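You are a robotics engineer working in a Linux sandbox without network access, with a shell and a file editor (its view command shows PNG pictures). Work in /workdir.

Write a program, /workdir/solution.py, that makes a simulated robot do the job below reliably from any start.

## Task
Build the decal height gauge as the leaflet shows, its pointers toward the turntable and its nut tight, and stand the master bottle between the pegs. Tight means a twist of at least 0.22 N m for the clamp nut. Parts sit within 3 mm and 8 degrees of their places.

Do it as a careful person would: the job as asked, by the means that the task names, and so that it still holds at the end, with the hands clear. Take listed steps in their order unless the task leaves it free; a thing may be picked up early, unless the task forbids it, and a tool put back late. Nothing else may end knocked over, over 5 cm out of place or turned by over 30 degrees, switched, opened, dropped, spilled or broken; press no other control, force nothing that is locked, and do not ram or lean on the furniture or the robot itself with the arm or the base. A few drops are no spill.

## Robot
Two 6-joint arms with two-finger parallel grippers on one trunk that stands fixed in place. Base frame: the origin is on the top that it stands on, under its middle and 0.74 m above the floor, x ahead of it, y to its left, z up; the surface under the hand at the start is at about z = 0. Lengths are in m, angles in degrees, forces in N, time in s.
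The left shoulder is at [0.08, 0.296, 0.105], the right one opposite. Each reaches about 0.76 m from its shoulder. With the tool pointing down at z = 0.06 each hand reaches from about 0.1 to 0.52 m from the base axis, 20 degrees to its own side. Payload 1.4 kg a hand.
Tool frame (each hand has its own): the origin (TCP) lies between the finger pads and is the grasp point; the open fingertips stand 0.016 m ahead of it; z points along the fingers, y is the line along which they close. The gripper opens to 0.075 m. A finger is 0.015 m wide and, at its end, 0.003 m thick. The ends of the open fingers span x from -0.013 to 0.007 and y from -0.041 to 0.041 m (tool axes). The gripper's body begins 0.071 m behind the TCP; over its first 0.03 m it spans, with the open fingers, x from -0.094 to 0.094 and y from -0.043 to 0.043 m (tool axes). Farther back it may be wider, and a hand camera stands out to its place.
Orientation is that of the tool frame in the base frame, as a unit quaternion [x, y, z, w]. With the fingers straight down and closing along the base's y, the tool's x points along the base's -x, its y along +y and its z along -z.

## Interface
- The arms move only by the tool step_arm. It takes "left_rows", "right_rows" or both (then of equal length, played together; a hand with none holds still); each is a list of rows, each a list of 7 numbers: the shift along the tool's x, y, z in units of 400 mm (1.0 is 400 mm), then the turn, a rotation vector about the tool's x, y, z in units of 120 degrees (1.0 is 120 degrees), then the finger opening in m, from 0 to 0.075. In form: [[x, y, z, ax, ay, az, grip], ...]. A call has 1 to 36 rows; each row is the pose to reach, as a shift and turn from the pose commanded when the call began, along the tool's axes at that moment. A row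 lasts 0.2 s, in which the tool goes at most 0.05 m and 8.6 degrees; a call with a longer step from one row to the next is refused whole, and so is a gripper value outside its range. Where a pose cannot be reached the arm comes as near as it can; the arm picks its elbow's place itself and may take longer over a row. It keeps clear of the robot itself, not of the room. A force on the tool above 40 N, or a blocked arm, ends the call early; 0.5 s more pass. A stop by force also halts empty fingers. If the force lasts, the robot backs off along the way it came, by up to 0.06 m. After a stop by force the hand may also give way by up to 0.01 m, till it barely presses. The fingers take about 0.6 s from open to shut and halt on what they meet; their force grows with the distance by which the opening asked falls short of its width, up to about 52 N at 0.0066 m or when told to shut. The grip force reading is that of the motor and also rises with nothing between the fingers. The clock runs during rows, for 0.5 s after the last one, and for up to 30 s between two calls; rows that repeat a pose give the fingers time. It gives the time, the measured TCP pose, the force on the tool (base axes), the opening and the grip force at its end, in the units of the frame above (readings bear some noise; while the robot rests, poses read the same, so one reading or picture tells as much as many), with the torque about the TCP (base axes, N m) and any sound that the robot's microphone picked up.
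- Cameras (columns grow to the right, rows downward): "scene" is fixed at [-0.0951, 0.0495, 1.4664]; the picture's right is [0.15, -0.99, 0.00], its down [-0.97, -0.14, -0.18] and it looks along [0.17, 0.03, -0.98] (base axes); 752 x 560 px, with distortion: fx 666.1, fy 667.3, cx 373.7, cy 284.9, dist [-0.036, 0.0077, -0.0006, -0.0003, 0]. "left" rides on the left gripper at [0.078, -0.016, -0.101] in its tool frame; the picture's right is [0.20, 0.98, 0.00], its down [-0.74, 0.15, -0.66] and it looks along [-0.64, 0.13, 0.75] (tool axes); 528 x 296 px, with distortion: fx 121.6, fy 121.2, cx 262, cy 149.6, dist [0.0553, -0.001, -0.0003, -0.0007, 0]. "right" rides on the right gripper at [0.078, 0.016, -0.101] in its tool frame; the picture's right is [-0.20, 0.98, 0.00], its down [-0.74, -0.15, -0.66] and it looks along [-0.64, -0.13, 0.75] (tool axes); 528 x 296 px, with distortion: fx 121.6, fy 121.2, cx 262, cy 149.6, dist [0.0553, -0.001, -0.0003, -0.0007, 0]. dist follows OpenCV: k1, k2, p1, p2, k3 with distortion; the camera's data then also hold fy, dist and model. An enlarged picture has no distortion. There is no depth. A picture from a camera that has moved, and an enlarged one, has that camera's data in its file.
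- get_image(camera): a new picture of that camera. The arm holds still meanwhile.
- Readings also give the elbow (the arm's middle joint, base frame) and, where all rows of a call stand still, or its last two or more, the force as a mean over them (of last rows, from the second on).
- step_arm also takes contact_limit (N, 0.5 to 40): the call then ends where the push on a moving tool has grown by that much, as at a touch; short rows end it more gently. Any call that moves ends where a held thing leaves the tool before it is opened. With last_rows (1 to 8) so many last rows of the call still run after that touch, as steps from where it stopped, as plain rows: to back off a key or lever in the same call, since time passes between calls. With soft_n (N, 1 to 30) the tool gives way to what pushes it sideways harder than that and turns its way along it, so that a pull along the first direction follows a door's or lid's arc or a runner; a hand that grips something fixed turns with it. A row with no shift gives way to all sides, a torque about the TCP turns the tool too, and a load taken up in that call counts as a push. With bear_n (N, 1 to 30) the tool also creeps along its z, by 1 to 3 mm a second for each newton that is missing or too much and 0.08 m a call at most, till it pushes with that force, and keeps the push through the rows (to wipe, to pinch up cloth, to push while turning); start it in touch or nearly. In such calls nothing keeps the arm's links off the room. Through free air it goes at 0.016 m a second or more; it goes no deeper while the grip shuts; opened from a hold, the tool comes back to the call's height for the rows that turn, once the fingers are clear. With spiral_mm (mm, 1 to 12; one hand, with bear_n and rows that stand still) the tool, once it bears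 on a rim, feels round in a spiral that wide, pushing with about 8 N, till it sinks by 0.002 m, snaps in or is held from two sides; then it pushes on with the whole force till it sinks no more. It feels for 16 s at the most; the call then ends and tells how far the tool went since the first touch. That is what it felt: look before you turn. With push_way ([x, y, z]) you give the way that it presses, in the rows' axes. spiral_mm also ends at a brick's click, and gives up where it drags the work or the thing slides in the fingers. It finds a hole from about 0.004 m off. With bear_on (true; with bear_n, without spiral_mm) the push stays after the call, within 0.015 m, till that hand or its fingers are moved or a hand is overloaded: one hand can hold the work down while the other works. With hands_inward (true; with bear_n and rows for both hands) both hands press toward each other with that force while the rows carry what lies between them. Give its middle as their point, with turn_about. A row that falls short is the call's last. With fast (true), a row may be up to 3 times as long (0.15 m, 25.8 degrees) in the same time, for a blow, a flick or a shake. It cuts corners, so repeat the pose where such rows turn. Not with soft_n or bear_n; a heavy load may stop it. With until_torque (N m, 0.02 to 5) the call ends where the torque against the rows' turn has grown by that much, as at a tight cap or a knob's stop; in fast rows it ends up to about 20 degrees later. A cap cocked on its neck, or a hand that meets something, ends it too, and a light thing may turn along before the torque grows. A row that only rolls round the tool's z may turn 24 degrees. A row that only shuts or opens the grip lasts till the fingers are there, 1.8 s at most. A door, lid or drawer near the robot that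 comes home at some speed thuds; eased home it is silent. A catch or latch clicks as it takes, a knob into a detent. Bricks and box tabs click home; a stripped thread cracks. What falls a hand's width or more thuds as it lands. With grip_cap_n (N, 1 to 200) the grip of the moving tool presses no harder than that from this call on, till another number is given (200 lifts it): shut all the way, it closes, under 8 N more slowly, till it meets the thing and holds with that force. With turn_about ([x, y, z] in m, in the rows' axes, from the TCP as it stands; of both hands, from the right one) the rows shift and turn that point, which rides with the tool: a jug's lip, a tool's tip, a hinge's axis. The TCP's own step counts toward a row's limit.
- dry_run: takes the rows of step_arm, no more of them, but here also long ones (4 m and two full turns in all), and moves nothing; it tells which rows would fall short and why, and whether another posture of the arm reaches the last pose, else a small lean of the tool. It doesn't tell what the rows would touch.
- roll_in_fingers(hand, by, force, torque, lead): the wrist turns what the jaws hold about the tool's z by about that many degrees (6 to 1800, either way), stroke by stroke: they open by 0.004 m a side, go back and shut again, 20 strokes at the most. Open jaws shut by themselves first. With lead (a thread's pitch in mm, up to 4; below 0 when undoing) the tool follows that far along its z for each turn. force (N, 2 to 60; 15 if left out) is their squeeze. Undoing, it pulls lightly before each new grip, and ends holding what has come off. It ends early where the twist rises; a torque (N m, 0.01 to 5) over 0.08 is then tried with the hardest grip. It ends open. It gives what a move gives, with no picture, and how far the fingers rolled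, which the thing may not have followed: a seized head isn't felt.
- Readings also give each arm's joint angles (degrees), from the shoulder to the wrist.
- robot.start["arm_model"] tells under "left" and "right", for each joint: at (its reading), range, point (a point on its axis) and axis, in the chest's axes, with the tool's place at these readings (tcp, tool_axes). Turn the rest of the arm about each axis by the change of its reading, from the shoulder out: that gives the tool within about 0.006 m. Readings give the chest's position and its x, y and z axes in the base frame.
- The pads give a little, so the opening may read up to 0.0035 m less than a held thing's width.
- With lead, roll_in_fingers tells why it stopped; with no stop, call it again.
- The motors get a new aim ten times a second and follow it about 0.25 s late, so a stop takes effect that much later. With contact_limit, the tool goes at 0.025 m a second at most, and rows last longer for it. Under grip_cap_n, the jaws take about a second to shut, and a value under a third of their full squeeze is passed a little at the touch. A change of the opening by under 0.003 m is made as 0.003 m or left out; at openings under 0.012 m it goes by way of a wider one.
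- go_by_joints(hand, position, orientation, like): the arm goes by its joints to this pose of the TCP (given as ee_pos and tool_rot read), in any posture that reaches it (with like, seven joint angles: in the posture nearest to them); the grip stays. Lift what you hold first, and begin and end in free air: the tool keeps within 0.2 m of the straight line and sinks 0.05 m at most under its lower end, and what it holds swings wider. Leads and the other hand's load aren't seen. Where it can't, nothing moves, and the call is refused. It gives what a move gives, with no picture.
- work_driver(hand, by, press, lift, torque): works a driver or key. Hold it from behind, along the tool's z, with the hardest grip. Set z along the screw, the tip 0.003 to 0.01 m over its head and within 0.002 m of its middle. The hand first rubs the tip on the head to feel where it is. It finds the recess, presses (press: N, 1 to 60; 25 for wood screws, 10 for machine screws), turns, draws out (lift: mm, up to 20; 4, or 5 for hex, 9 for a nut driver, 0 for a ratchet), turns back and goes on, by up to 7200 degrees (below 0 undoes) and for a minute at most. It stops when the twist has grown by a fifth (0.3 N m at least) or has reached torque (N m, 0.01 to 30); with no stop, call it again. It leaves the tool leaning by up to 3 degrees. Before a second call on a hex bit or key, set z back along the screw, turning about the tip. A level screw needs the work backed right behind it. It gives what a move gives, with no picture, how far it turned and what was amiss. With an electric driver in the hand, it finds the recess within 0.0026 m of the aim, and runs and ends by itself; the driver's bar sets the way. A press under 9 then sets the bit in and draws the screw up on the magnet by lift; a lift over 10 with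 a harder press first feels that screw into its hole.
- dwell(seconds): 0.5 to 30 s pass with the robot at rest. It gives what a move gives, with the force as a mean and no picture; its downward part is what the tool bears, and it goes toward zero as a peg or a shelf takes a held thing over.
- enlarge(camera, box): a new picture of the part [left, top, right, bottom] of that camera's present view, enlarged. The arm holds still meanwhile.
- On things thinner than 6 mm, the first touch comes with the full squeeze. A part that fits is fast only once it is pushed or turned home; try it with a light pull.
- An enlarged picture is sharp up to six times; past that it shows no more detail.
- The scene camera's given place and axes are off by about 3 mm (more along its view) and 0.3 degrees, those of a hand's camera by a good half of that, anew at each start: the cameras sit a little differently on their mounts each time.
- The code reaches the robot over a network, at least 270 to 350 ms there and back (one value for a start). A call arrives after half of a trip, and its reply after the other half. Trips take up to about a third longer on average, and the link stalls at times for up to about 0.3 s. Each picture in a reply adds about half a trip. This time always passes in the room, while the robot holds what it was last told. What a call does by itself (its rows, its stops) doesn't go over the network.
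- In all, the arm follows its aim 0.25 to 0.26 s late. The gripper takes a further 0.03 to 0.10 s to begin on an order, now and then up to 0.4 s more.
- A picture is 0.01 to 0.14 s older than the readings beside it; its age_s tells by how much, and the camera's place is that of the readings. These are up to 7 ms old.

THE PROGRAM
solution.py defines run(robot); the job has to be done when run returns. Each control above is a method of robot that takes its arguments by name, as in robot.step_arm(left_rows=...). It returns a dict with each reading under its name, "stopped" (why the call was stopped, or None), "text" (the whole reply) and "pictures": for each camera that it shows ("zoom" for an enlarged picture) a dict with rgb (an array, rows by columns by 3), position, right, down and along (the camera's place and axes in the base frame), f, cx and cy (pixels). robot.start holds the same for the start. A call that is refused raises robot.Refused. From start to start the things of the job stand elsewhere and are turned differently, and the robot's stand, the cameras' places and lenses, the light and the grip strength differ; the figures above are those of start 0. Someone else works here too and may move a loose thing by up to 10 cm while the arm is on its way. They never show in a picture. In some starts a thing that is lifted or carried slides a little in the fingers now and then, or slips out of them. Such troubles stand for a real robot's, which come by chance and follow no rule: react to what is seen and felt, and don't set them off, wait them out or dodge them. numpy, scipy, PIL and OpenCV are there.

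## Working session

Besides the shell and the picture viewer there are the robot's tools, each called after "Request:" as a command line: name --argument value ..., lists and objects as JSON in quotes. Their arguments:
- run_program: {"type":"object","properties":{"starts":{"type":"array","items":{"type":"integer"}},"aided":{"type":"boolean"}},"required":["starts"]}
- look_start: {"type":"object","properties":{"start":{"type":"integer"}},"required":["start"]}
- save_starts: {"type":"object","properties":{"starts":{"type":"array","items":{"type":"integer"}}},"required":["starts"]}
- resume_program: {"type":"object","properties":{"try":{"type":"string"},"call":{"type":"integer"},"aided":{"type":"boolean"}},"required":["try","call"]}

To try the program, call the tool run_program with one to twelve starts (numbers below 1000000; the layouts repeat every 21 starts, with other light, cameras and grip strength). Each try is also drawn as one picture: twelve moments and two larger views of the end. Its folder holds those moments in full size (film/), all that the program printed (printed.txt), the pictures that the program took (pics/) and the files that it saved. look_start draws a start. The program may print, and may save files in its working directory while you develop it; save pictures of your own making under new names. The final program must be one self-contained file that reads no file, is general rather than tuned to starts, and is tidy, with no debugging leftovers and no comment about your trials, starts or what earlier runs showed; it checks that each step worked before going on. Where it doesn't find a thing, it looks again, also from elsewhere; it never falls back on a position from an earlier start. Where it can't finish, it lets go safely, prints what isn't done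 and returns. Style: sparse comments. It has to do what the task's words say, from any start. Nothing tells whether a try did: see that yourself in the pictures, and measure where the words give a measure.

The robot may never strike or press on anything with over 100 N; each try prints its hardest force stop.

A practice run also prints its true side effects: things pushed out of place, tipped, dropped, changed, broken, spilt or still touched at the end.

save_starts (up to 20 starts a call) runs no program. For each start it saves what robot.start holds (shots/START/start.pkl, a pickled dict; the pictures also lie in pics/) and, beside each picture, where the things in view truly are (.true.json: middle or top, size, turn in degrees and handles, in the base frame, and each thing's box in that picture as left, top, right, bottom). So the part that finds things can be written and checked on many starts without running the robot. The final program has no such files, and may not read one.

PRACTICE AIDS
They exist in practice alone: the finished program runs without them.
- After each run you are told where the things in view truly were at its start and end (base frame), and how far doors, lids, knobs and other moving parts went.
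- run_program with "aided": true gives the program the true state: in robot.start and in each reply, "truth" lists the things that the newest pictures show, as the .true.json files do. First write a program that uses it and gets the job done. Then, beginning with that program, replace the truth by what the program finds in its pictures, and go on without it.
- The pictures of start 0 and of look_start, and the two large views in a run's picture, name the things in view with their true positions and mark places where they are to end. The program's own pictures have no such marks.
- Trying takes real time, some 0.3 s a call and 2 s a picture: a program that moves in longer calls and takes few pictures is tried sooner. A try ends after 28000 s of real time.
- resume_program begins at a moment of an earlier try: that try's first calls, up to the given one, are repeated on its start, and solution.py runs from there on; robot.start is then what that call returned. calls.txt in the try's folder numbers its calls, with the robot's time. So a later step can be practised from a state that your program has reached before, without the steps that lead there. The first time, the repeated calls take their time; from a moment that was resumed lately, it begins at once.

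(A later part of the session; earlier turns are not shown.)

Request:
run_program --starts '[2044,2045,2046,2047,2048,2049,2050,2051,2052,2053,2054,2055]' --aided true

```text
start 2044: the program ran to its end; ended at 1590 s after 676 calls; force stops 0; side effects: none; picture: runs/049_start2044/film.png
truly, at the start (base frame, m): bronze bush middle [0.1, 0.157, 0.011], turned 96.0 degrees; thrust bearing middle [0.13, 0.009, 0.006], turned 124.0 degrees; turntable cross middle [0.265, 0.054, 0.007], turned -167.0 degrees; centring peg middle [0.384, 0.238, 0.014], turned 14.0 degrees; centring peg middle [0.38, 0.158, 0.017], turned -90.0 degrees; centring peg middle [0.38, 0.113, 0.017], turned -90.0 degrees; centring peg middle [0.38, 0.068, 0.017], turned -90.0 degrees; square column middle [0.435, -0.212, 0.103], turned 124.0 degrees; yellow spacer middle [0.128, -0.145, 0.008], turned -106.0 degrees; yellow pointer middle [0.27, -0.408, 0.006], turned 166.0 degrees; green spacer middle [0.351, -0.514, 0.014], turned 23.0 degrees; green pointer middle [0.261, -0.549, 0.006], turned 162.0 degrees; orange spacer middle [0.464, -0.485, 0.023], turned -12.0 degrees; orange pointer middle [0.33, -0.319, 0.006], turned 172.0 degrees; purple spacer middle [0.422, -0.103, 0.01], turned -130.0 degrees; purple pointer middle [0.241, -0.478, 0.006], turned 169.0 degrees
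truly, at the end (base frame, m): turntable cross middle [0.295, -0.13, 0.03], turned -179.0 degrees; centring peg middle [0.325, -0.099, 0.039], turned 29.0 degrees; centring peg middle [0.265, -0.161, 0.039], turned -119.0 degrees; centring peg middle [0.265, -0.1, 0.039], turned -104.0 degrees; centring peg middle [0.326, -0.159, 0.039], turned -118.0 degrees; square column middle [0.295, -0.238, 0.116], turned 93.0 degrees; yellow pointer middle [0.295, -0.213, 0.059], turned -89.0 degrees; green spacer middle [0.295, -0.238, 0.079], turned 69.0 degrees; green pointer middle [0.294, -0.213, 0.099], turned -88.0 degrees; orange spacer middle [0.295, -0.238, 0.128], turned 35.0 degrees; orange pointer middle [0.295, -0.213, 0.156], turned -89.0 degrees; purple spacer middle [0.295, -0.239, 0.172], turned -133.0 degrees; purple pointer middle [0.296, -0.213, 0.188], turned -92.0 degrees; thick washer middle [0.296, -0.238, 0.198], turned 107.0 degrees; master bottle middle [0.297, -0.13, 0.141], turned 18.0 degrees; clamp nut middle [0.295, -0.238, 0.213], turned -138.0 degrees
nut tightened; the motors read 0.59 N m
DONE

start 2045: the simulator could not run this start; take another

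start 2046: the program ran to its end; ended at 1481 s after 607 calls; force stops 0; side effects: none; picture: runs/049_start2046/film.png
truly, at the start (base frame, m): bronze bush middle [0.196, 0.597, 0.011], turned 132.0 degrees; turntable cross middle [0.099, 0.588, 0.007], turned -172.0 degrees; centring peg middle [0.291, 0.612, 0.014], turned -37.0 degrees; centring peg middle [0.38, 0.558, 0.017], turned -90.0 degrees; centring peg middle [0.38, 0.513, 0.017], turned -90.0 degrees; centring peg middle [0.38, 0.468, 0.017], turned -90.0 degrees; square column middle [0.38, 0.124, 0.103], turned -106.0 degrees; yellow spacer middle [0.2, -0.113, 0.008], turned 29.0 degrees; yellow pointer middle [0.345, -0.008, 0.006], turned 169.0 degrees; green spacer middle [0.139, 0.2, 0.014], turned -125.0 degrees; green pointer middle [0.45, -0.093, 0.006], turned 179.0 degrees; orange spacer middle [0.208, 0.024, 0.023], turned -108.0 degrees; orange pointer middle [0.293, 0.058, 0.006], turned 164.0 degrees; purple spacer middle [0.318, -0.166, 0.01], turned -139.0 degrees; purple pointer middle [0.287, -0.081, 0.006], turned -168.0 degrees; thick washer middle [0.047, 0.152, 0.005], turned 45.0 degrees
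truly, at the end (base frame, m): bronze bush middle [0.295, 0.27, 0.023], turned 70.0 degrees; turntable cross middle [0.295, 0.27, 0.03], turned 92.0 degrees; centring peg middle [0.325, 0.301, 0.039], turned -96.0 degrees; centring peg middle [0.264, 0.299, 0.039], turned -120.0 degrees; centring peg middle [0.266, 0.239, 0.039], turned -134.0 degrees; centring peg middle [0.326, 0.241, 0.039], turned -133.0 degrees; square column middle [0.295, 0.162, 0.116], turned -89.0 degrees; yellow pointer middle [0.295, 0.187, 0.059], turned -89.0 degrees; green spacer middle [0.295, 0.162, 0.079], turned 147.0 degrees; green pointer middle [0.295, 0.187, 0.099], turned -89.0 degrees; orange spacer middle [0.295, 0.162, 0.128], turned -74.0 degrees; orange pointer middle [0.295, 0.187, 0.156], turned -90.0 degrees; purple spacer middle [0.295, 0.161, 0.172], turned -110.0 degrees; purple pointer middle [0.296, 0.187, 0.188], turned -93.0 degrees; thick washer middle [0.295, 0.162, 0.198], turned 26.0 degrees; master bottle middle [0.295, 0.27, 0.141], turned -98.0 degrees
nut tightened; the motors read 0.56 N m
DONE

start 2047: the program ran to its end; ended at 1603 s after 698 calls; force stops 0; side effects: none; picture: runs/049_start2047/film.png
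truly, at the start (base frame, m): bronze bush middle [0.702, 0.286, 0.011], turned -4.0 degrees; thrust bearing middle [0.718, 0.213, 0.006], turned 130.0 degrees; turntable cross middle [0.604, 0.48, 0.007], turned -156.0 degrees; centring peg middle [0.768, 0.401, 0.014], turned 169.0 degrees; centring peg middle [0.663, 0.338, 0.017], turned -135.0 degrees; centring peg middle [0.631, 0.306, 0.017], turned -135.0 degrees; centring peg middle [0.599, 0.274, 0.017], turned -135.0 degrees; square column middle [0.48, 0.423, 0.01], turned 35.0 degrees; yellow spacer middle [0.207, 0.206, 0.008], turned 148.0 degrees; yellow pointer middle [0.164, 0.019, 0.006], turned 133.0 degrees; green spacer middle [0.476, 0.033, 0.014], turned 32.0 degrees; green pointer middle [0.182, -0.175, 0.006], turned 152.0 degrees; orange spacer middle [0.083, -0.063, 0.023], turned 31.0 degrees; orange pointer middle [0.249, 0.013, 0.006], turned 146.0 degrees; purple spacer middle [0.041, -0.092, 0.01], turned 34.0 degrees; purple pointer middle [0.137, -0.035, 0.006], turned 121.0 degrees
truly, at the end (base frame, m): bronze bush middle [0.399, 0.194, 0.023], turned -19.0 degrees; thrust bearing middle [0.4, 0.194, 0.018], turned 130.0 degrees; turntable cross middle [0.4, 0.194, 0.03], turned 137.0 degrees; centring peg middle [0.358, 0.192, 0.039], turned 125.0 degrees; centring peg middle [0.399, 0.237, 0.039], turned -147.0 degrees; centring peg middle [0.401, 0.151, 0.039], turned -163.0 degrees; centring peg middle [0.443, 0.195, 0.04], turned -149.0 degrees; square column middle [0.323, 0.118, 0.116], turned 47.0 degrees; yellow pointer middle [0.34, 0.136, 0.059], turned -132.0 degrees; green spacer middle [0.324, 0.118, 0.079], turned 35.0 degrees; green pointer middle [0.34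, 0.136, 0.099], turned -134.0 degrees; orange spacer middle [0.323, 0.118, 0.128], turned -42.0 degrees; orange pointer middle [0.34, 0.135, 0.156], turned -135.0 degrees; purple pointer middle [0.341, 0.135, 0.188], turned -138.0 degrees; thick washer middle [0.323, 0.118, 0.198], turned -162.0 degrees; master bottle middle [0.403, 0.193, 0.141], turned -150.0 degrees
the peg 2 is held askew
nut tightened; the motors read 0.64 N m
DONE

start 2048: the program ran to its end; ended at 1636 s after 691 calls; force stops 0; side effects: none; picture: runs/049_start2048/film.png
truly, at the start (base frame, m): bronze bush middle [0.043, -0.06, 0.011], turned 3.0 degrees; thrust bearing middle [0.297, 0.197, 0.006], turned 4.0 degrees; turntable cross middle [0.152, -0.125, 0.007], turned -175.0 degrees; centring peg middle [0.38, 0.203, 0.017], turned -90.0 degrees; centring peg middle [0.38, 0.158, 0.017], turned -90.0 degrees; centring peg middle [0.38, 0.113, 0.017], turned -90.0 degrees; centring peg middle [0.38, 0.068, 0.017], turned -90.0 degrees; square column middle [0.12, -0.375, 0.103], turned 174.0 degrees; yellow spacer middle [0.12, -0.567, 0.008], turned -24.0 degrees; yellow pointer middle [0.249, -0.413, 0.006], turned -164.0 degrees; green spacer middle [0.227, -0.65, 0.014], turned -105.0 degrees; green pointer middle [0.244, -0.566, 0.006], turned -168.0 degrees; orange spacer middle [0.311, -0.298, 0.023], turned -162.0 degrees; orange pointer middle [0.325, -0.345, 0.006], turned -180.0 degrees; purple spacer middle [0.437, -0.592, 0.01], turned -3.0 degrees; purple pointer middle [0.35, -0.497, 0.006], turned -167.0 degrees
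truly, at the end (base frame, m): thrust bearing middle [0.295, -0.13, 0.018], turned -26.0 degrees; turntable cross middle [0.296, -0.13, 0.03], turned 91.0 degrees; centring peg middle [0.265, -0.101, 0.039], turned -133.0 degrees; centring peg middle [0.327, -0.16, 0.039], turned -120.0 degrees; centring peg middle [0.266, -0.162, 0.039], turned -119.0 degrees; centring peg middle [0.326, -0.099, 0.039], turned -103.0 degrees; square column middle [0.295, -0.238, 0.116], turned -179.0 degrees; yellow pointer middle [0.295, -0.214, 0.059], turned -89.0 degrees; green pointer middle [0.294, -0.214, 0.099], turned -88.0 degrees; orange spacer middle [0.295, -0.238, 0.128], turned -177.0 degrees; orange pointer middle [0.295, -0.214, 0.156], turned -91.0 degrees; purple spacer middle [0.295, -0.238, 0.172], turned 41.0 degrees; purple pointer middle [0.296, -0.214, 0.188], turned -93.0 degrees; thick washer middle [0.295, -0.238, 0.198], turned 179.0 degrees; master bottle middle [0.297, -0.13, 0.141], turned -29.0 degrees; clamp nut middle [0.295, -0.238, 0.213], turned -141.0 degrees
nut tightened; the motors read 0.54 N m
DONE

start 2049: the program ran to its end; ended at 1729 s after 724 calls; force stops 0; side effects: none; picture: runs/049_start2049/film.png
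truly, at the start (base frame, m): bronze bush middle [0.469, -0.25, 0.011], turned -8.0 degrees; thrust bearing middle [0.287, 0.013, 0.006], turned -89.0 degrees; turntable cross middle [0.158, -0.007, 0.007], turned 178.0 degrees; centring peg middle [0.38, 0.158, 0.017], turned -90.0 degrees; centring peg middle [0.38, 0.113, 0.017], turned -90.0 degrees; centring peg middle [0.38, 0.068, 0.017], turned -90.0 degrees; square column middle [0.163, -0.195, 0.103], turned 85.0 degrees; yellow spacer middle [0.055, -0.479, 0.008], turned -21.0 degrees; yellow pointer middle [0.29, -0.397, 0.006], turned -173.0 degrees; green spacer middle [0.428, -0.158, 0.014], turned -66.0 degrees; green pointer middle [0.264, -0.555, 0.006], turned 174.0 degrees; orange spacer middle [0.486, -0.538, 0.023], turned 70.0 degrees; orange pointer middle [0.325, -0.334, 0.006], turned -177.0 degrees; purple spacer middle [0.2, -0.318, 0.01], turned 124.0 degrees; purple pointer middle [0.45, -0.435, 0.006], turned 6.0 degrees; thick washer middle [0.098, -0.541, 0.005], turned 17.0 degrees
truly, at the end (base frame, m): turntable cross middle [0.295, -0.13, 0.03], turned -178.0 degrees; centring peg middle [0.325, -0.099, 0.039], turned 89.0 degrees; centring peg middle [0.266, -0.161, 0.039], turned -120.0 degrees; centring peg middle [0.327, -0.16, 0.039], turned -118.0 degrees; centring peg middle [0.264, -0.101, 0.039], turned -119.0 degrees; square column middle [0.295, -0.238, 0.116], turned 92.0 degrees; yellow pointer middle [0.294, -0.213, 0.059], turned -88.0 degrees; green spacer middle [0.295, -0.238, 0.079], turned -96.0 degrees; green pointer middle [0.294, -0.214, 0.099], turned -88.0 degrees; orange spacer middle [0.295, -0.238, 0.128], turned 116.0 degrees; orange pointer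 middle [0.295, -0.213, 0.156], turned -90.0 degrees; purple spacer middle [0.295, -0.238, 0.172], turned -178.0 degrees; purple pointer middle [0.296, -0.213, 0.188], turned -92.0 degrees; thick washer middle [0.295, -0.237, 0.198], turned 135.0 degrees; master bottle middle [0.298, -0.13, 0.141], turned -100.0 degrees; clamp nut middle [0.295, -0.238, 0.213], turned -145.0 degrees
the right arm was stopped on its way
nut tightened; the motors read 0.59 N m
DONE

start 2050: the simulator could not run this start; take another

start 2051: the program ran to its end; ended at 1623 s after 640 calls; force stops 0; side effects: none; picture: runs/049_start2051/film.png
truly, at the start (base frame, m): bronze bush middle [0.227, 0.466, 0.011], turned -110.0 degrees; thrust bearing middle [0.502, 0.628, 0.006], turned 105.0 degrees; turntable cross middle [0.201, 0.621, 0.007], turned -113.0 degrees; centring peg middle [0.38, 0.603, 0.017], turned -90.0 degrees; centring peg middle [0.38, 0.558, 0.017], turned -90.0 degrees; centring peg middle [0.38, 0.513, 0.017], turned -90.0 degrees; centring peg middle [0.438, 0.366, 0.014], turned -133.0 degrees; square column middle [0.211, 0.124, 0.103], turned -132.0 degrees; yellow spacer middle [0.089, 0.104, 0.008], turned -30.0 degrees; yellow pointer middle [0.342, -0.012, 0.006], turned -161.0 degrees; green spacer middle [0.243, 0.407, 0.014], turned -31.0 degrees; green pointer middle [0.416, -0.144, 0.006], turned 151.0 degrees; orange spacer middle [0.207, -0.147, 0.023], turned 94.0 degrees; orange pointer middle [0.299, 0.069, 0.006], turned -173.0 degrees; purple spacer middle [0.13, 0.217, 0.01], turned 155.0 degrees; purple pointer middle [0.213, -0.012, 0.006], turned -8.0 degrees
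truly, at the end (base frame, m): bronze bush middle [0.295, 0.27, 0.023], turned -153.0 degrees; thrust bearing middle [0.295, 0.27, 0.018], turned 90.0 degrees; turntable cross middle [0.295, 0.269, 0.03], turned 178.0 degrees; centring peg middle [0.327, 0.298, 0.039], turned -137.0 degrees; centring peg middle [0.264, 0.239, 0.039], turned -151.0 degrees; centring peg middle [0.325, 0.237, 0.04], turned -122.0 degrees; centring peg middle [0.266, 0.3, 0.039], turned 73.0 degrees; square column middle [0.295, 0.162, 0.116], turned -88.0 degrees; yellow pointer middle [0.294, 0.187, 0.059], turned -88.0 degrees; green spacer middle [0.294, 0.162, 0.079], turned -127.0 degrees; green pointer middle [0.295, 0.186, 0.099], turned -89.0 degrees; orange spacer middle [0.295, 0.162, 0.128], turned 140.0 degrees; orange pointer middle [0.295, 0.187, 0.156], turned -90.0 degrees; purple spacer middle [0.295, 0.162, 0.172], turned 64.0 degrees; purple pointer middle [0.296, 0.187, 0.188], turned -93.0 degrees; thick washer middle [0.295, 0.162, 0.198], turned 66.0 degrees
nut tightened; the motors read 0.55 N m
DONE

start 2052: the program ran to its end; ended at 1623 s after 643 calls; force stops 0; side effects: none; picture: runs/049_start2052/film.png
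truly, at the start (base frame, m): bronze bush middle [0.243, 0.499, 0.011], turned -118.0 degrees; thrust bearing middle [0.551, 0.443, 0.006], turned 0.0 degrees; turntable cross middle [0.237, 0.609, 0.007], turned 62.0 degrees; centring peg middle [0.365, 0.64, 0.014], turned 116.0 degrees; centring peg middle [0.38, 0.558, 0.017], turned -90.0 degrees; centring peg middle [0.38, 0.513, 0.017], turned -90.0 degrees; centring peg middle [0.374, 0.431, 0.014], turned 54.0 degrees; square column middle [0.25, 0.396, 0.103], turned -103.0 degrees; yellow spacer middle [0.467, 0.206, 0.008], turned -84.0 degrees; yellow pointer middle [0.217, 0.064, 0.006], turned 123.0 degrees; green spacer middle [0.171, 0.248, 0.014], turned -147.0 degrees; green pointer middle [0.291, -0.018, 0.006], turned -177.0 degrees; orange spacer middle [0.229, -0.182, 0.023], turned -83.0 degrees; orange pointer middle [0.337, 0.076, 0.006], turned -179.0 degrees; purple spacer middle [0.34, -0.219, 0.01], turned -112.0 degrees; purple pointer middle [0.356, -0.108, 0.006], turned 3.0 degrees
truly, at the end (base frame, m): bronze bush middle [0.295, 0.27, 0.023], turned -165.0 degrees; turntable cross middle [0.295, 0.271, 0.03], turned 1.0 degrees; centring peg middle [0.325, 0.302, 0.039], turned 54.0 degrees; centring peg middle [0.265, 0.3, 0.039], turned -120.0 degrees; centring peg middle [0.266, 0.24, 0.039], turned -134.0 degrees; centring peg middle [0.326, 0.241, 0.039], turned -21.0 degrees; square column middle [0.295, 0.162, 0.116], turned -89.0 degrees; yellow spacer middle [0.295, 0.163, 0.045], turned -106.0 degrees; yellow pointer middle [0.295, 0.187, 0.059], turned -89.0 degrees; green spacer middle [0.295, 0.162, 0.079], turned 154.0 degrees; green pointer middle [0.295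, 0.186, 0.099], turned -89.0 degrees; orange spacer middle [0.295, 0.161, 0.128], turned -37.0 degrees; orange pointer middle [0.295, 0.186, 0.156], turned -91.0 degrees; purple spacer middle [0.295, 0.162, 0.172], turned -84.0 degrees; purple pointer middle [0.296, 0.186, 0.188], turned -93.0 degrees; thick washer middle [0.295, 0.161, 0.198], turned 135.0 degrees
nut tightened; the motors read 0.59 N m
DONE

start 2053: the program ran to its end; ended at 1536 s after 624 calls; force stops 0; side effects: none; picture: runs/049_start2053/film.png
truly, at the start (base frame, m): bronze bush middle [0.293, 0.141, 0.011], turned -34.0 degrees; thrust bearing middle [0.503, 0.08, 0.006], turned 96.0 degrees; turntable cross middle [0.199, 0.121, 0.007], turned -68.0 degrees; centring peg middle [0.414, 0.263, 0.014], turned -72.0 degrees; centring peg middle [0.38, 0.158, 0.017], turned -90.0 degrees; centring peg middle [0.38, 0.113, 0.017], turned -90.0 degrees; centring peg middle [0.38, 0.068, 0.017], turned -90.0 degrees; square column middle [0.231, -0.383, 0.103], turned -23.0 degrees; yellow spacer middle [0.136, -0.497, 0.008], turned -68.0 degrees; yellow pointer middle [0.317, -0.416, 0.006], turned -174.0 degrees; green spacer middle [0.289, -0.329, 0.014], turned 162.0 degrees; green pointer middle [0.29, -0.575, 0.006], turned 16.0 degrees; orange spacer middle [0.119, -0.17, 0.023], turned -168.0 degrees; orange pointer middle [0.43, -0.244, 0.006], turned -173.0 degrees; purple spacer middle [0.366, -0.515, 0.01], turned 104.0 degrees; purple pointer middle [0.292, -0.498, 0.006], turned -157.0 degrees
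truly, at the end (base frame, m): thrust bearing middle [0.295, -0.13, 0.018], turned 53.0 degrees; turntable cross middle [0.295, -0.13, 0.03], turned -179.0 degrees; centring peg middle [0.325, -0.1, 0.039], turned -132.0 degrees; centring peg middle [0.266, -0.162, 0.039], turned -121.0 degrees; centring peg middle [0.265, -0.101, 0.039], turned -119.0 degrees; centring peg middle [0.326, -0.16, 0.039], turned -103.0 degrees; square column middle [0.295, -0.238, 0.116], turned 1.0 degrees; yellow pointer middle [0.295, -0.214, 0.059], turned -90.0 degrees; green spacer middle [0.295, -0.239, 0.079], turned 148.0 degrees; green pointer middle [0.295, -0.214, 0.099], turned -89.0 degrees; orange spacer middle [0.294, -0.237, 0.128], turned -106.0 degrees; orange pointer middle [0.295, -0.214, 0.156], turned -90.0 degrees; purple spacer middle [0.295, -0.238, 0.172], turned 148.0 degrees; purple pointer middle [0.296, -0.214, 0.188], turned -93.0 degrees; thick washer middle [0.295, -0.238, 0.198], turned -64.0 degrees; master bottle middle [0.296, -0.132, 0.141], turned 72.0 degrees
nut tightened; the motors read 0.58 N m
DONE

start 2054: the simulator could not run this start; take another

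start 2055: the program ran to its end; ended at 1087 s after 415 calls; force stops 0; side effects: pointer green is still touched; picture: runs/049_start2055/film.png
truly, at the start (base frame, m): bronze bush middle [0.034, -0.076, 0.011], turned 30.0 degrees; thrust bearing middle [0.208, 0.092, 0.006], turned 36.0 degrees; turntable cross middle [-0.193, 0.019, 0.007], turned 153.0 degrees; centring peg middle [-0.016, 0.2, 0.017], turned -45.0 degrees; centring peg middle [0.016, 0.168, 0.017], turned -45.0 degrees; centring peg middle [0.048, 0.136, 0.017], turned -45.0 degrees; centring peg middle [0.08, 0.104, 0.017], turned -45.0 degrees; square column middle [0.429, -0.116, 0.103], turned 111.0 degrees; yellow spacer middle [0.225, -0.338, 0.008], turned -159.0 degrees; yellow pointer middle [0.349, -0.304, 0.006], turned -116.0 degrees; green spacer middle [0.55, -0.246, 0.014], turned -19.0 degrees; green pointer middle [0.506, -0.345, 0.006], turned 158.0 degrees; orange spacer middle [0.363, -0.481, 0.023], turned -118.0 degrees; orange pointer middle [0.315, -0.229, 0.006], turned -142.0 degrees; purple spacer middle [0.182, -0.312, 0.01], turned -65.0 degrees; purple pointer middle [0.408, -0.334, 0.006], turned 43.0 degrees
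truly, at the end (base frame, m): bronze bush middle [0.159, -0.095, 0.023], turned 74.0 degrees; turntable cross middle [0.159, -0.095, 0.03], turned -134.0 degrees; centring peg middle [0.16, -0.137, 0.039], turned -119.0 degrees; centring peg middle [0.117, -0.096, 0.039], turned 149.0 degrees; centring peg middle [0.202, -0.094, 0.039], turned -46.0 degrees; centring peg middle [0.158, -0.053, 0.039], turned -74.0 degrees; square column middle [0.235, -0.172, 0.116], turned 135.0 degrees; yellow pointer middle [0.218, -0.154, 0.059], turned -46.0 degrees; green spacer middle [0.235, -0.171, 0.079], turned 21.0 degrees; green pointer middle [0.22, -0.164, 0.241], turned -42.0 degrees; orange spacer middle [0.363, -0.481, 0.023], turned -118.0 degrees; orange pointer middle [0.315, -0.229, 0.006], turned -142.0 degrees; purple spacer middle [0.182, -0.312, 0.01], turned -65.0 degrees; purple pointer middle [0.408, -0.334, 0.006], turned 43.0 degrees; master bottle middle [0.301, -0.023, 0.104], turned 11.0 degrees; clamp nut middle [0.469, -0.188, 0.01], turned -25.0 degrees
the green pointer does not go home
no place to put the green pointer down
no place to put the green pointer down
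no place to put the green pointer down
no place to put the green pointer down
no place to put the green pointer down
no place to put the green pointer down
no place to put the green pointer down
no place to put the green pointer down
no place to put the green pointer down
no place to put the green pointer down
no place to put the green pointer down
no place to put the green pointer down
no place to put the green pointer down
no place to put the green pointer down
Defeat('the green pointer could not be fitted')
no place to put the green pointer down
```

```bash
cd /workdir; awk '/== green pointer/{f=1} f' runs/049_start2055/log.txt | cut -c1-230 | head -100
```

```text
 339  811.5 == green pointer
 340  811.5     see scene z2.8   0.1s
 341  811.5     see scene z2.7 plate 0.85/0.3  0.1s
 341  811.5   planned in 1.6s
 341  811.5  pick green pointer right grip 0 tilt 10 slant 0 cost 6.4 short 0 relay
 342  819.1   travel right [-5.9 29.7 -6.3 51.1 -3.4 21.9] 0.0s
 343  819.1     see right z1.9 green pointer 0.77/1.0 e=[ 1.2 -0.1 -0.2]y-0.5t0 fing [0.8, 0.78] 0.2s
 344  819.1     see right z3.1 green pointer 0.80/1.0 e=[ 1.2 -0.1 -0.2]y-0.5t0 fing [0.86, 0.8] 0.0s
 345  824.9    glide err [-1.8  1.4 -1.4] 0.3 pay 0.0 droop [ 0.1  0.   0.5 -0.1 -0.   0.1] F [-1.0, -0.3, -0.4]
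 346  824.9     see right z3.2 green pointer 0.72/1.0 e=[ 1.3 -0.1 -0.2]y-0.5t0 fing [0.75, 0.87] 0.1s
 347  829.0    glide err [-1.3  0.2 -1.2] 0.2 pay 0.0 droop [ 0.1  0.   0.5 -0.1 -0.   0.1] F [-2.5, 0.8, -0.7]
 348  833.0    glide err [0.1 0.2 1.7] 0.2 pay 0.0 droop [ 0.1 -0.1  0.4 -0.1 -0.   0.1] F [0.8, 0.9, -0.4]
 349  834.5   held gap 29.0 off [0.3 0.  1.7] [0.  0.1 0. ]
 350  839.0    glide err [-0.7 -0.2 -2. ] 0.2 pay 0.2 droop [ 0.1 -0.   0.5 -0.2 -0.   0.1] F [0.0, 1.4, -1.2]
 352  850.8   travel right [ 68.1  18.8   9.5  49.6   8.1 -45.1] 2.2s
 353  850.8     see right z1.7 plate 0.45/0.1; green pointer 0.73/0.9 e=[4.6 2.2 0.8]y-0.2t0  0.4s
 354  856.2    glide err [-0.5  0.8 -0.4] 0.2 pay 0.2 droop [ 0.2  0.1  0.4 -0.1 -0.   0.1] F [0.0, -0.9, -0.4]
 355  856.2     see right z3.0 plate 0.83/0.1; green pointer 0.64/0.9 e=[4.8 2.1 0.7]y-1.0t0  0.1s
 356  860.1   sink to -1.0: from [ 0.2 -0.3  3.7] [0.  0.1 0. ] got [ 0.6 -1.5  0.4] [-0.2 -0.  -0. ] True F [0.6, 2.0, 0.2]
 358  861.6     see right z2.6 plate 0.82/0.1; green pointer 0.73/1.0 e=[4.5 2.1 0. ]y-1.0t0 fing [0.72, 0.84] 0.3s
 360  864.5     see scene z2.9 plate 0.73/0.4  0.1s
 361  864.5     see scene z2.7 plate 0.77/0.3  0.1s
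 361  864.5   planned in 0.2s
 363  882.8   travel right [-87.5  30.3 -25.1  65.9  -0.1   5.4] 1.6s
 363  882.8  pick green pointer left grip 1 tilt 47 slant 0 cost 3.4 short 27 
 364  889.8   travel left [-59.3 -14.1  57.4   2.3   1.9  -3.6] 0.4s
 365  889.8     see left z1.7 plate 0.66/0.6; green pointer 0.74/1.0 e=[4.6 1.9 0.1]y-0.9t0 fing [0.89, 0.8] 0.6s
 366  889.8     see left z2.8 plate 0.56/0.4; green pointer 0.81/1.0 e=[4.6 1.9 0.2]y-0.8t0 fing [0.91, 0.82] 0.5s
 367  895.9    glide err [ 0.1  0.6 -0.6] 0.2 pay 0.0 droop [0.1 0.2 0.1 0.1 0.  0. ] F [0.2, 0.4, 0.4]
 368  900.4    glide err [ 0.  -0.5  0.6] 0.3 pay 0.0 droop [0.1 0.2 0.1 0.1 0.  0. ] F [-0.7, 0.0, -0.8]
 369  900.4     see left z3.2 plate 0.69/0.3; green pointer 0.82/1.0 e=[4.6 1.9 0. ]y-0.8t0 fing [0.91, 0.78] 0.2s
 370  904.7    glide err [ 0.2 -0.4  0.8] 0.2 pay 0.0 droop [0.1 0.2 0.1 0.1 0.  0. ] F [-0.5, 0.4, -1.4]
 371  906.1   held gap 28.7 off [0.9 0.  0.2] [0.  0.1 0. ]
 372  910.6    glide err [ 0.7 -1.2  1.7] 0.4 pay 0.2 droop [ 0.1  0.2  0.1  0.  -0.1  0.1] F [-0.9, 0.3, -1.4]
 373  917.2   travel left [-73.8  27.3 -41.6  62.8  20.6 -22.7] 0.4s
 374  917.2     see left z1.6 column 0.81/0.4 e=[ 2.8  2.2 -0. ]y-0.7t0; green pointer 0.67/1.0 e=[ 2.6  0.8 -2.9]y-3.0t1  0.4s
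 375  922.7    glide err [-0.2 -0.4  4.7] 0.7 pay 0.2 droop [ 0.1  0.2  0.1  0.  -0.1  0.1] F [-0.5, 1.8, -1.8]
 376  925.4   travel left [-76.5  15.2 -18.   41.1  27.6 -22.3] 0.0s
 377  929.8    glide err [-0.8 -0.1 -1.6] 0.2 pay 0.2 droop [ 0.1  0.2  0.2 -0.  -0.1  0. ] F [-0.7, 3.1, -3.2]
 378  929.8     see left z3.0 column 0.73/0.2 e=[2.8 2.2 0. ]y-0.7t0; green pointer 0.61/1.0 e=[3.1 0.5 9.1]y-3.1t11  0.1s
 379  934.6    glide err [ 1.2 -0.5 -0.1] 0.2 pay 0.2 droop [ 0.1  0.2  0.1 -0.  -0.1  0. ] F [0.1, -0.8, -0.4]
 380  934.6     see left z2.9 column 0.71/0.2 e=[2.8 2.2 0. ]y-0.7t0; green pointer 0.59/1.0 e=[3.  0.5 8.9]y-2.7t11  0.1s
 381  938.7   sink to 120.0: from [ -1.    0.  129.9] [ 0.1  0.  -0. ] got [  0.6   0.1 118.6] [-0.1 -0.3  0.1] True F [0.8, -1.5, 0.9]
 382  942.7   sink to 93.0: from [  0.6   0.1 118.6] [-0.1 -0.3  0.1] got [ 0.   0.  93.2] [-0.  -0.1  0.2] True F [0.0, -0.5, -0.3]
 387  970.5   sink to 26.5: from [ 0.   0.  93.2] [-0.  -0.1  0.2] got [-14.7   6.7  88. ] [3.2 8.8 0.3] False F [-2.5, 2.8, 10.7]
 389  977.3     see left z1.4 column 0.71/0.2 e=[ 2.8  2.2 -0. ]y-1.3t0; green pointer 0.66/1.0 e=[ 3.2 -0.2 16.5]y-3.0t17  0.3s
 390  982.5    glide err [-0.1 -0.7 -0.7] 0.1 pay 0.2 droop [ 0.1  0.3  0.1 -0.  -0.1 -0. ] F [0.4, 1.0, -1.5]
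 391  982.5     see left z3.0 column 0.79/0.1 e=[2.8 2.2 0. ]y-0.8t0; green pointer 0.60/1.0 e=[4.3 0.5 6. ]y-2.6t8  0.1s
 392  987.2    glide err [-0.7  0.2  0.3] 0.2 pay 0.1 droop [ 0.1  0.2  0.2 -0.1 -0.   0. ] F [0.9, 1.3, -0.9]
 393  987.2     see left z3.0 column 0.82/0.1 e=[2.8 2.2 0. ]y-0.8t0; green pointer 0.58/0.9 e=[3.9 0.1 6.4]y-3.0t7  0.1s
 394  991.5   sink to 120.0: from [  0.3   0.2 134.4] [-0.1  0.1 -0.2] got [  0.2  -0.6 120.6] [0.  0.  0.1] True F [0.5, 0.1, -0.5]
 395  995.6   sink to 93.0: from [  0.2  -0.6 120.6] [0.  0.  0.1] got [ 0.8 -0.5 92.8] [-0.  -0.1  0.1] True F [-0.2, 1.7, -1.4]
 400 1023.4   sink to 26.5: from [ 0.8 -0.5 92.8] [-0.  -0.1  0.1] got [-12.    5.   87.2] [ 2.2  8.2 -0.5] False F [-1.3, 5.7, 9.3]
 402 1030.2     see left z1.5 column 0.75/0.2 e=[2.8 2.2 0. ]y-0.7t0; green pointer 0.59/0.9 e=[ 4.2 -0.9 15.5]y-3.2t15  0.3s
 403 1035.6    glide err [-1.  -0.3 -0.9] 0.2 pay 0.2 droop [ 0.   0.2  0.2 -0.  -0.1 -0. ] F [-0.5, 2.1, -1.1]
 404 1035.6     see left z3.0 column 0.84/0.1 e=[2.8 2.2 0. ]y-0.9t0; green pointer 0.59/0.9 e=[ 4.3 -0.6  4.9]y-3.0t6  0.1s
 405 1040.3    glide err [0.2 0.1 0.1] 0.2 pay 0.2 droop [ 0.1  0.3  0.1  0.  -0.1  0. ] F [0.4, -1.9, 0.0]
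 406 1040.3     see left z3.0 column 0.86/0.1 e=[2.8 2.2 0. ]y-0.7t0; green pointer 0.59/0.9 e=[ 5.1 -0.7  5.1]y-3.1t6  0.1s
 407 1044.6   sink to 120.0: from [ -0.7  -0.1 138.1] [-0.1 -0.3 -0.4] got [  0.2  -0.5 118.6] [-0.1 -0.2  0.1] True F [0.3, -0.6, -0.1]
 408 1048.7   sink to 93.0: from [  0.2  -0.5 118.6] [-0.1 -0.2  0.1] got [-0.7  0.1 94.9] [0.2 0.3 0. ] True F [-0.2, 0.9, -1.2]
 413 1076.6   sink to 26.5: from [-0.7  0.1 94.9] [0.2 0.3 0. ] got [-10.3   4.1  86.6] [ 2.1  7.8 -0.6] False F [-2.4, 7.4, 8.9]
 414 1083.7 **  the green pointer does not go home
 415 1087.0 **  no place to put the green pointer down
 415 1087.0 **  no place to put the green pointer down
 415 1087.0 **  no place to put the green pointer down
 415 1087.0 **  no place to put the green pointer down
 415 1087.0 **  no place to put the green pointer down
 415 1087.0 **  no place to put the green pointer down
 415 1087.0 **  no place to put the green pointer down
 415 1087.0 **  no place to put the green pointer down
 415 1087.0 **  no place to put the green pointer down
 415 1087.0 **  no place to put the green pointer down
 415 1087.0 **  no place to put the green pointer down
 415 1087.0 **  no place to put the green pointer down
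 415 1087.0 **  no place to put the green pointer down
 415 1087.0 **  no place to put the green pointer down
 415 1087.0 Traceback (most recent call last):
  File "solution.py", line 2642, in run
    W.build(); print('DONE')
    ~~~~~~~^^
  File "solution.py", line 2452, in build
    self.fit_part(self.things[name])
    ~~~~~~~~~~~~~^^^^^^^^^^^^^^^^^^^
  File "solution.py", line 2588, in fit_part
    return super().fit_part(thing)
           ~~~~~~~~~~~~~~~~^^^^^^^
  File "solution.py", line 2339, in fit_part
    raise Defeat(f'the {thing.name} could not be fitted')
<run_path>.Defeat: the green pointer could not be fitted

 415 1087.0 **  Defeat('the green pointer could not be fitted')
 415 1087.0 **  no place to put the green pointer down
```

View /workdir/runs/049_start2055/film.png

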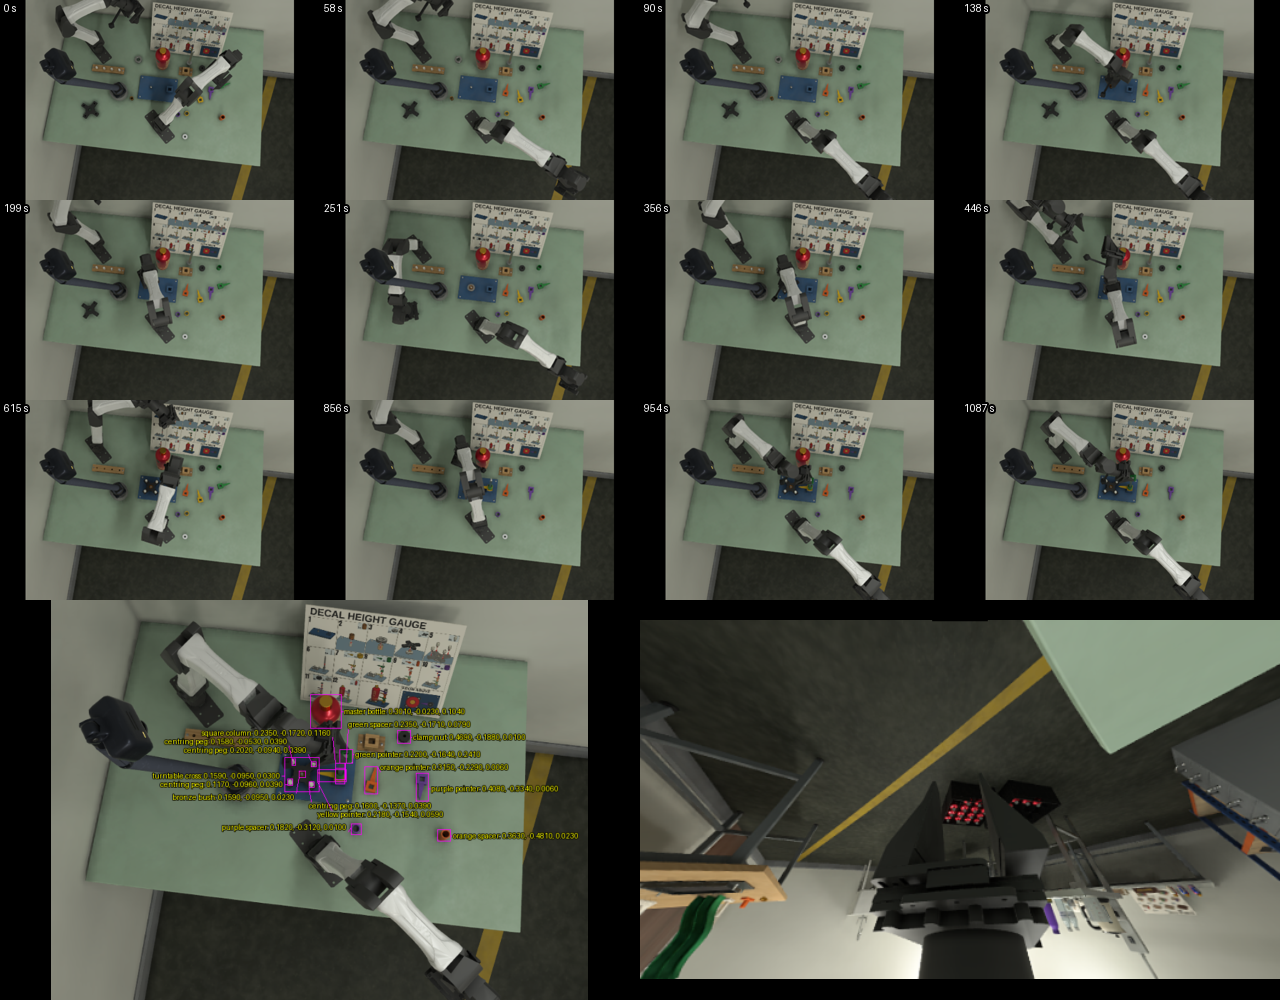

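```bash
cd /workdir/runs/049_start2055/ov; python -c "
import cv2,numpy as np
ims=[cv2.imread(f'{n:04d}.jpg') for n in (374,378,380,389,393,406)]
ims=[cv2.resize(i,(792,444)) for i in ims]
cv2.imwrite('/tmp/m.png',np.vstack([np.hstack(ims[i:i+2]) for i in (0,2,4)]))"
```

```text
(no output)
```

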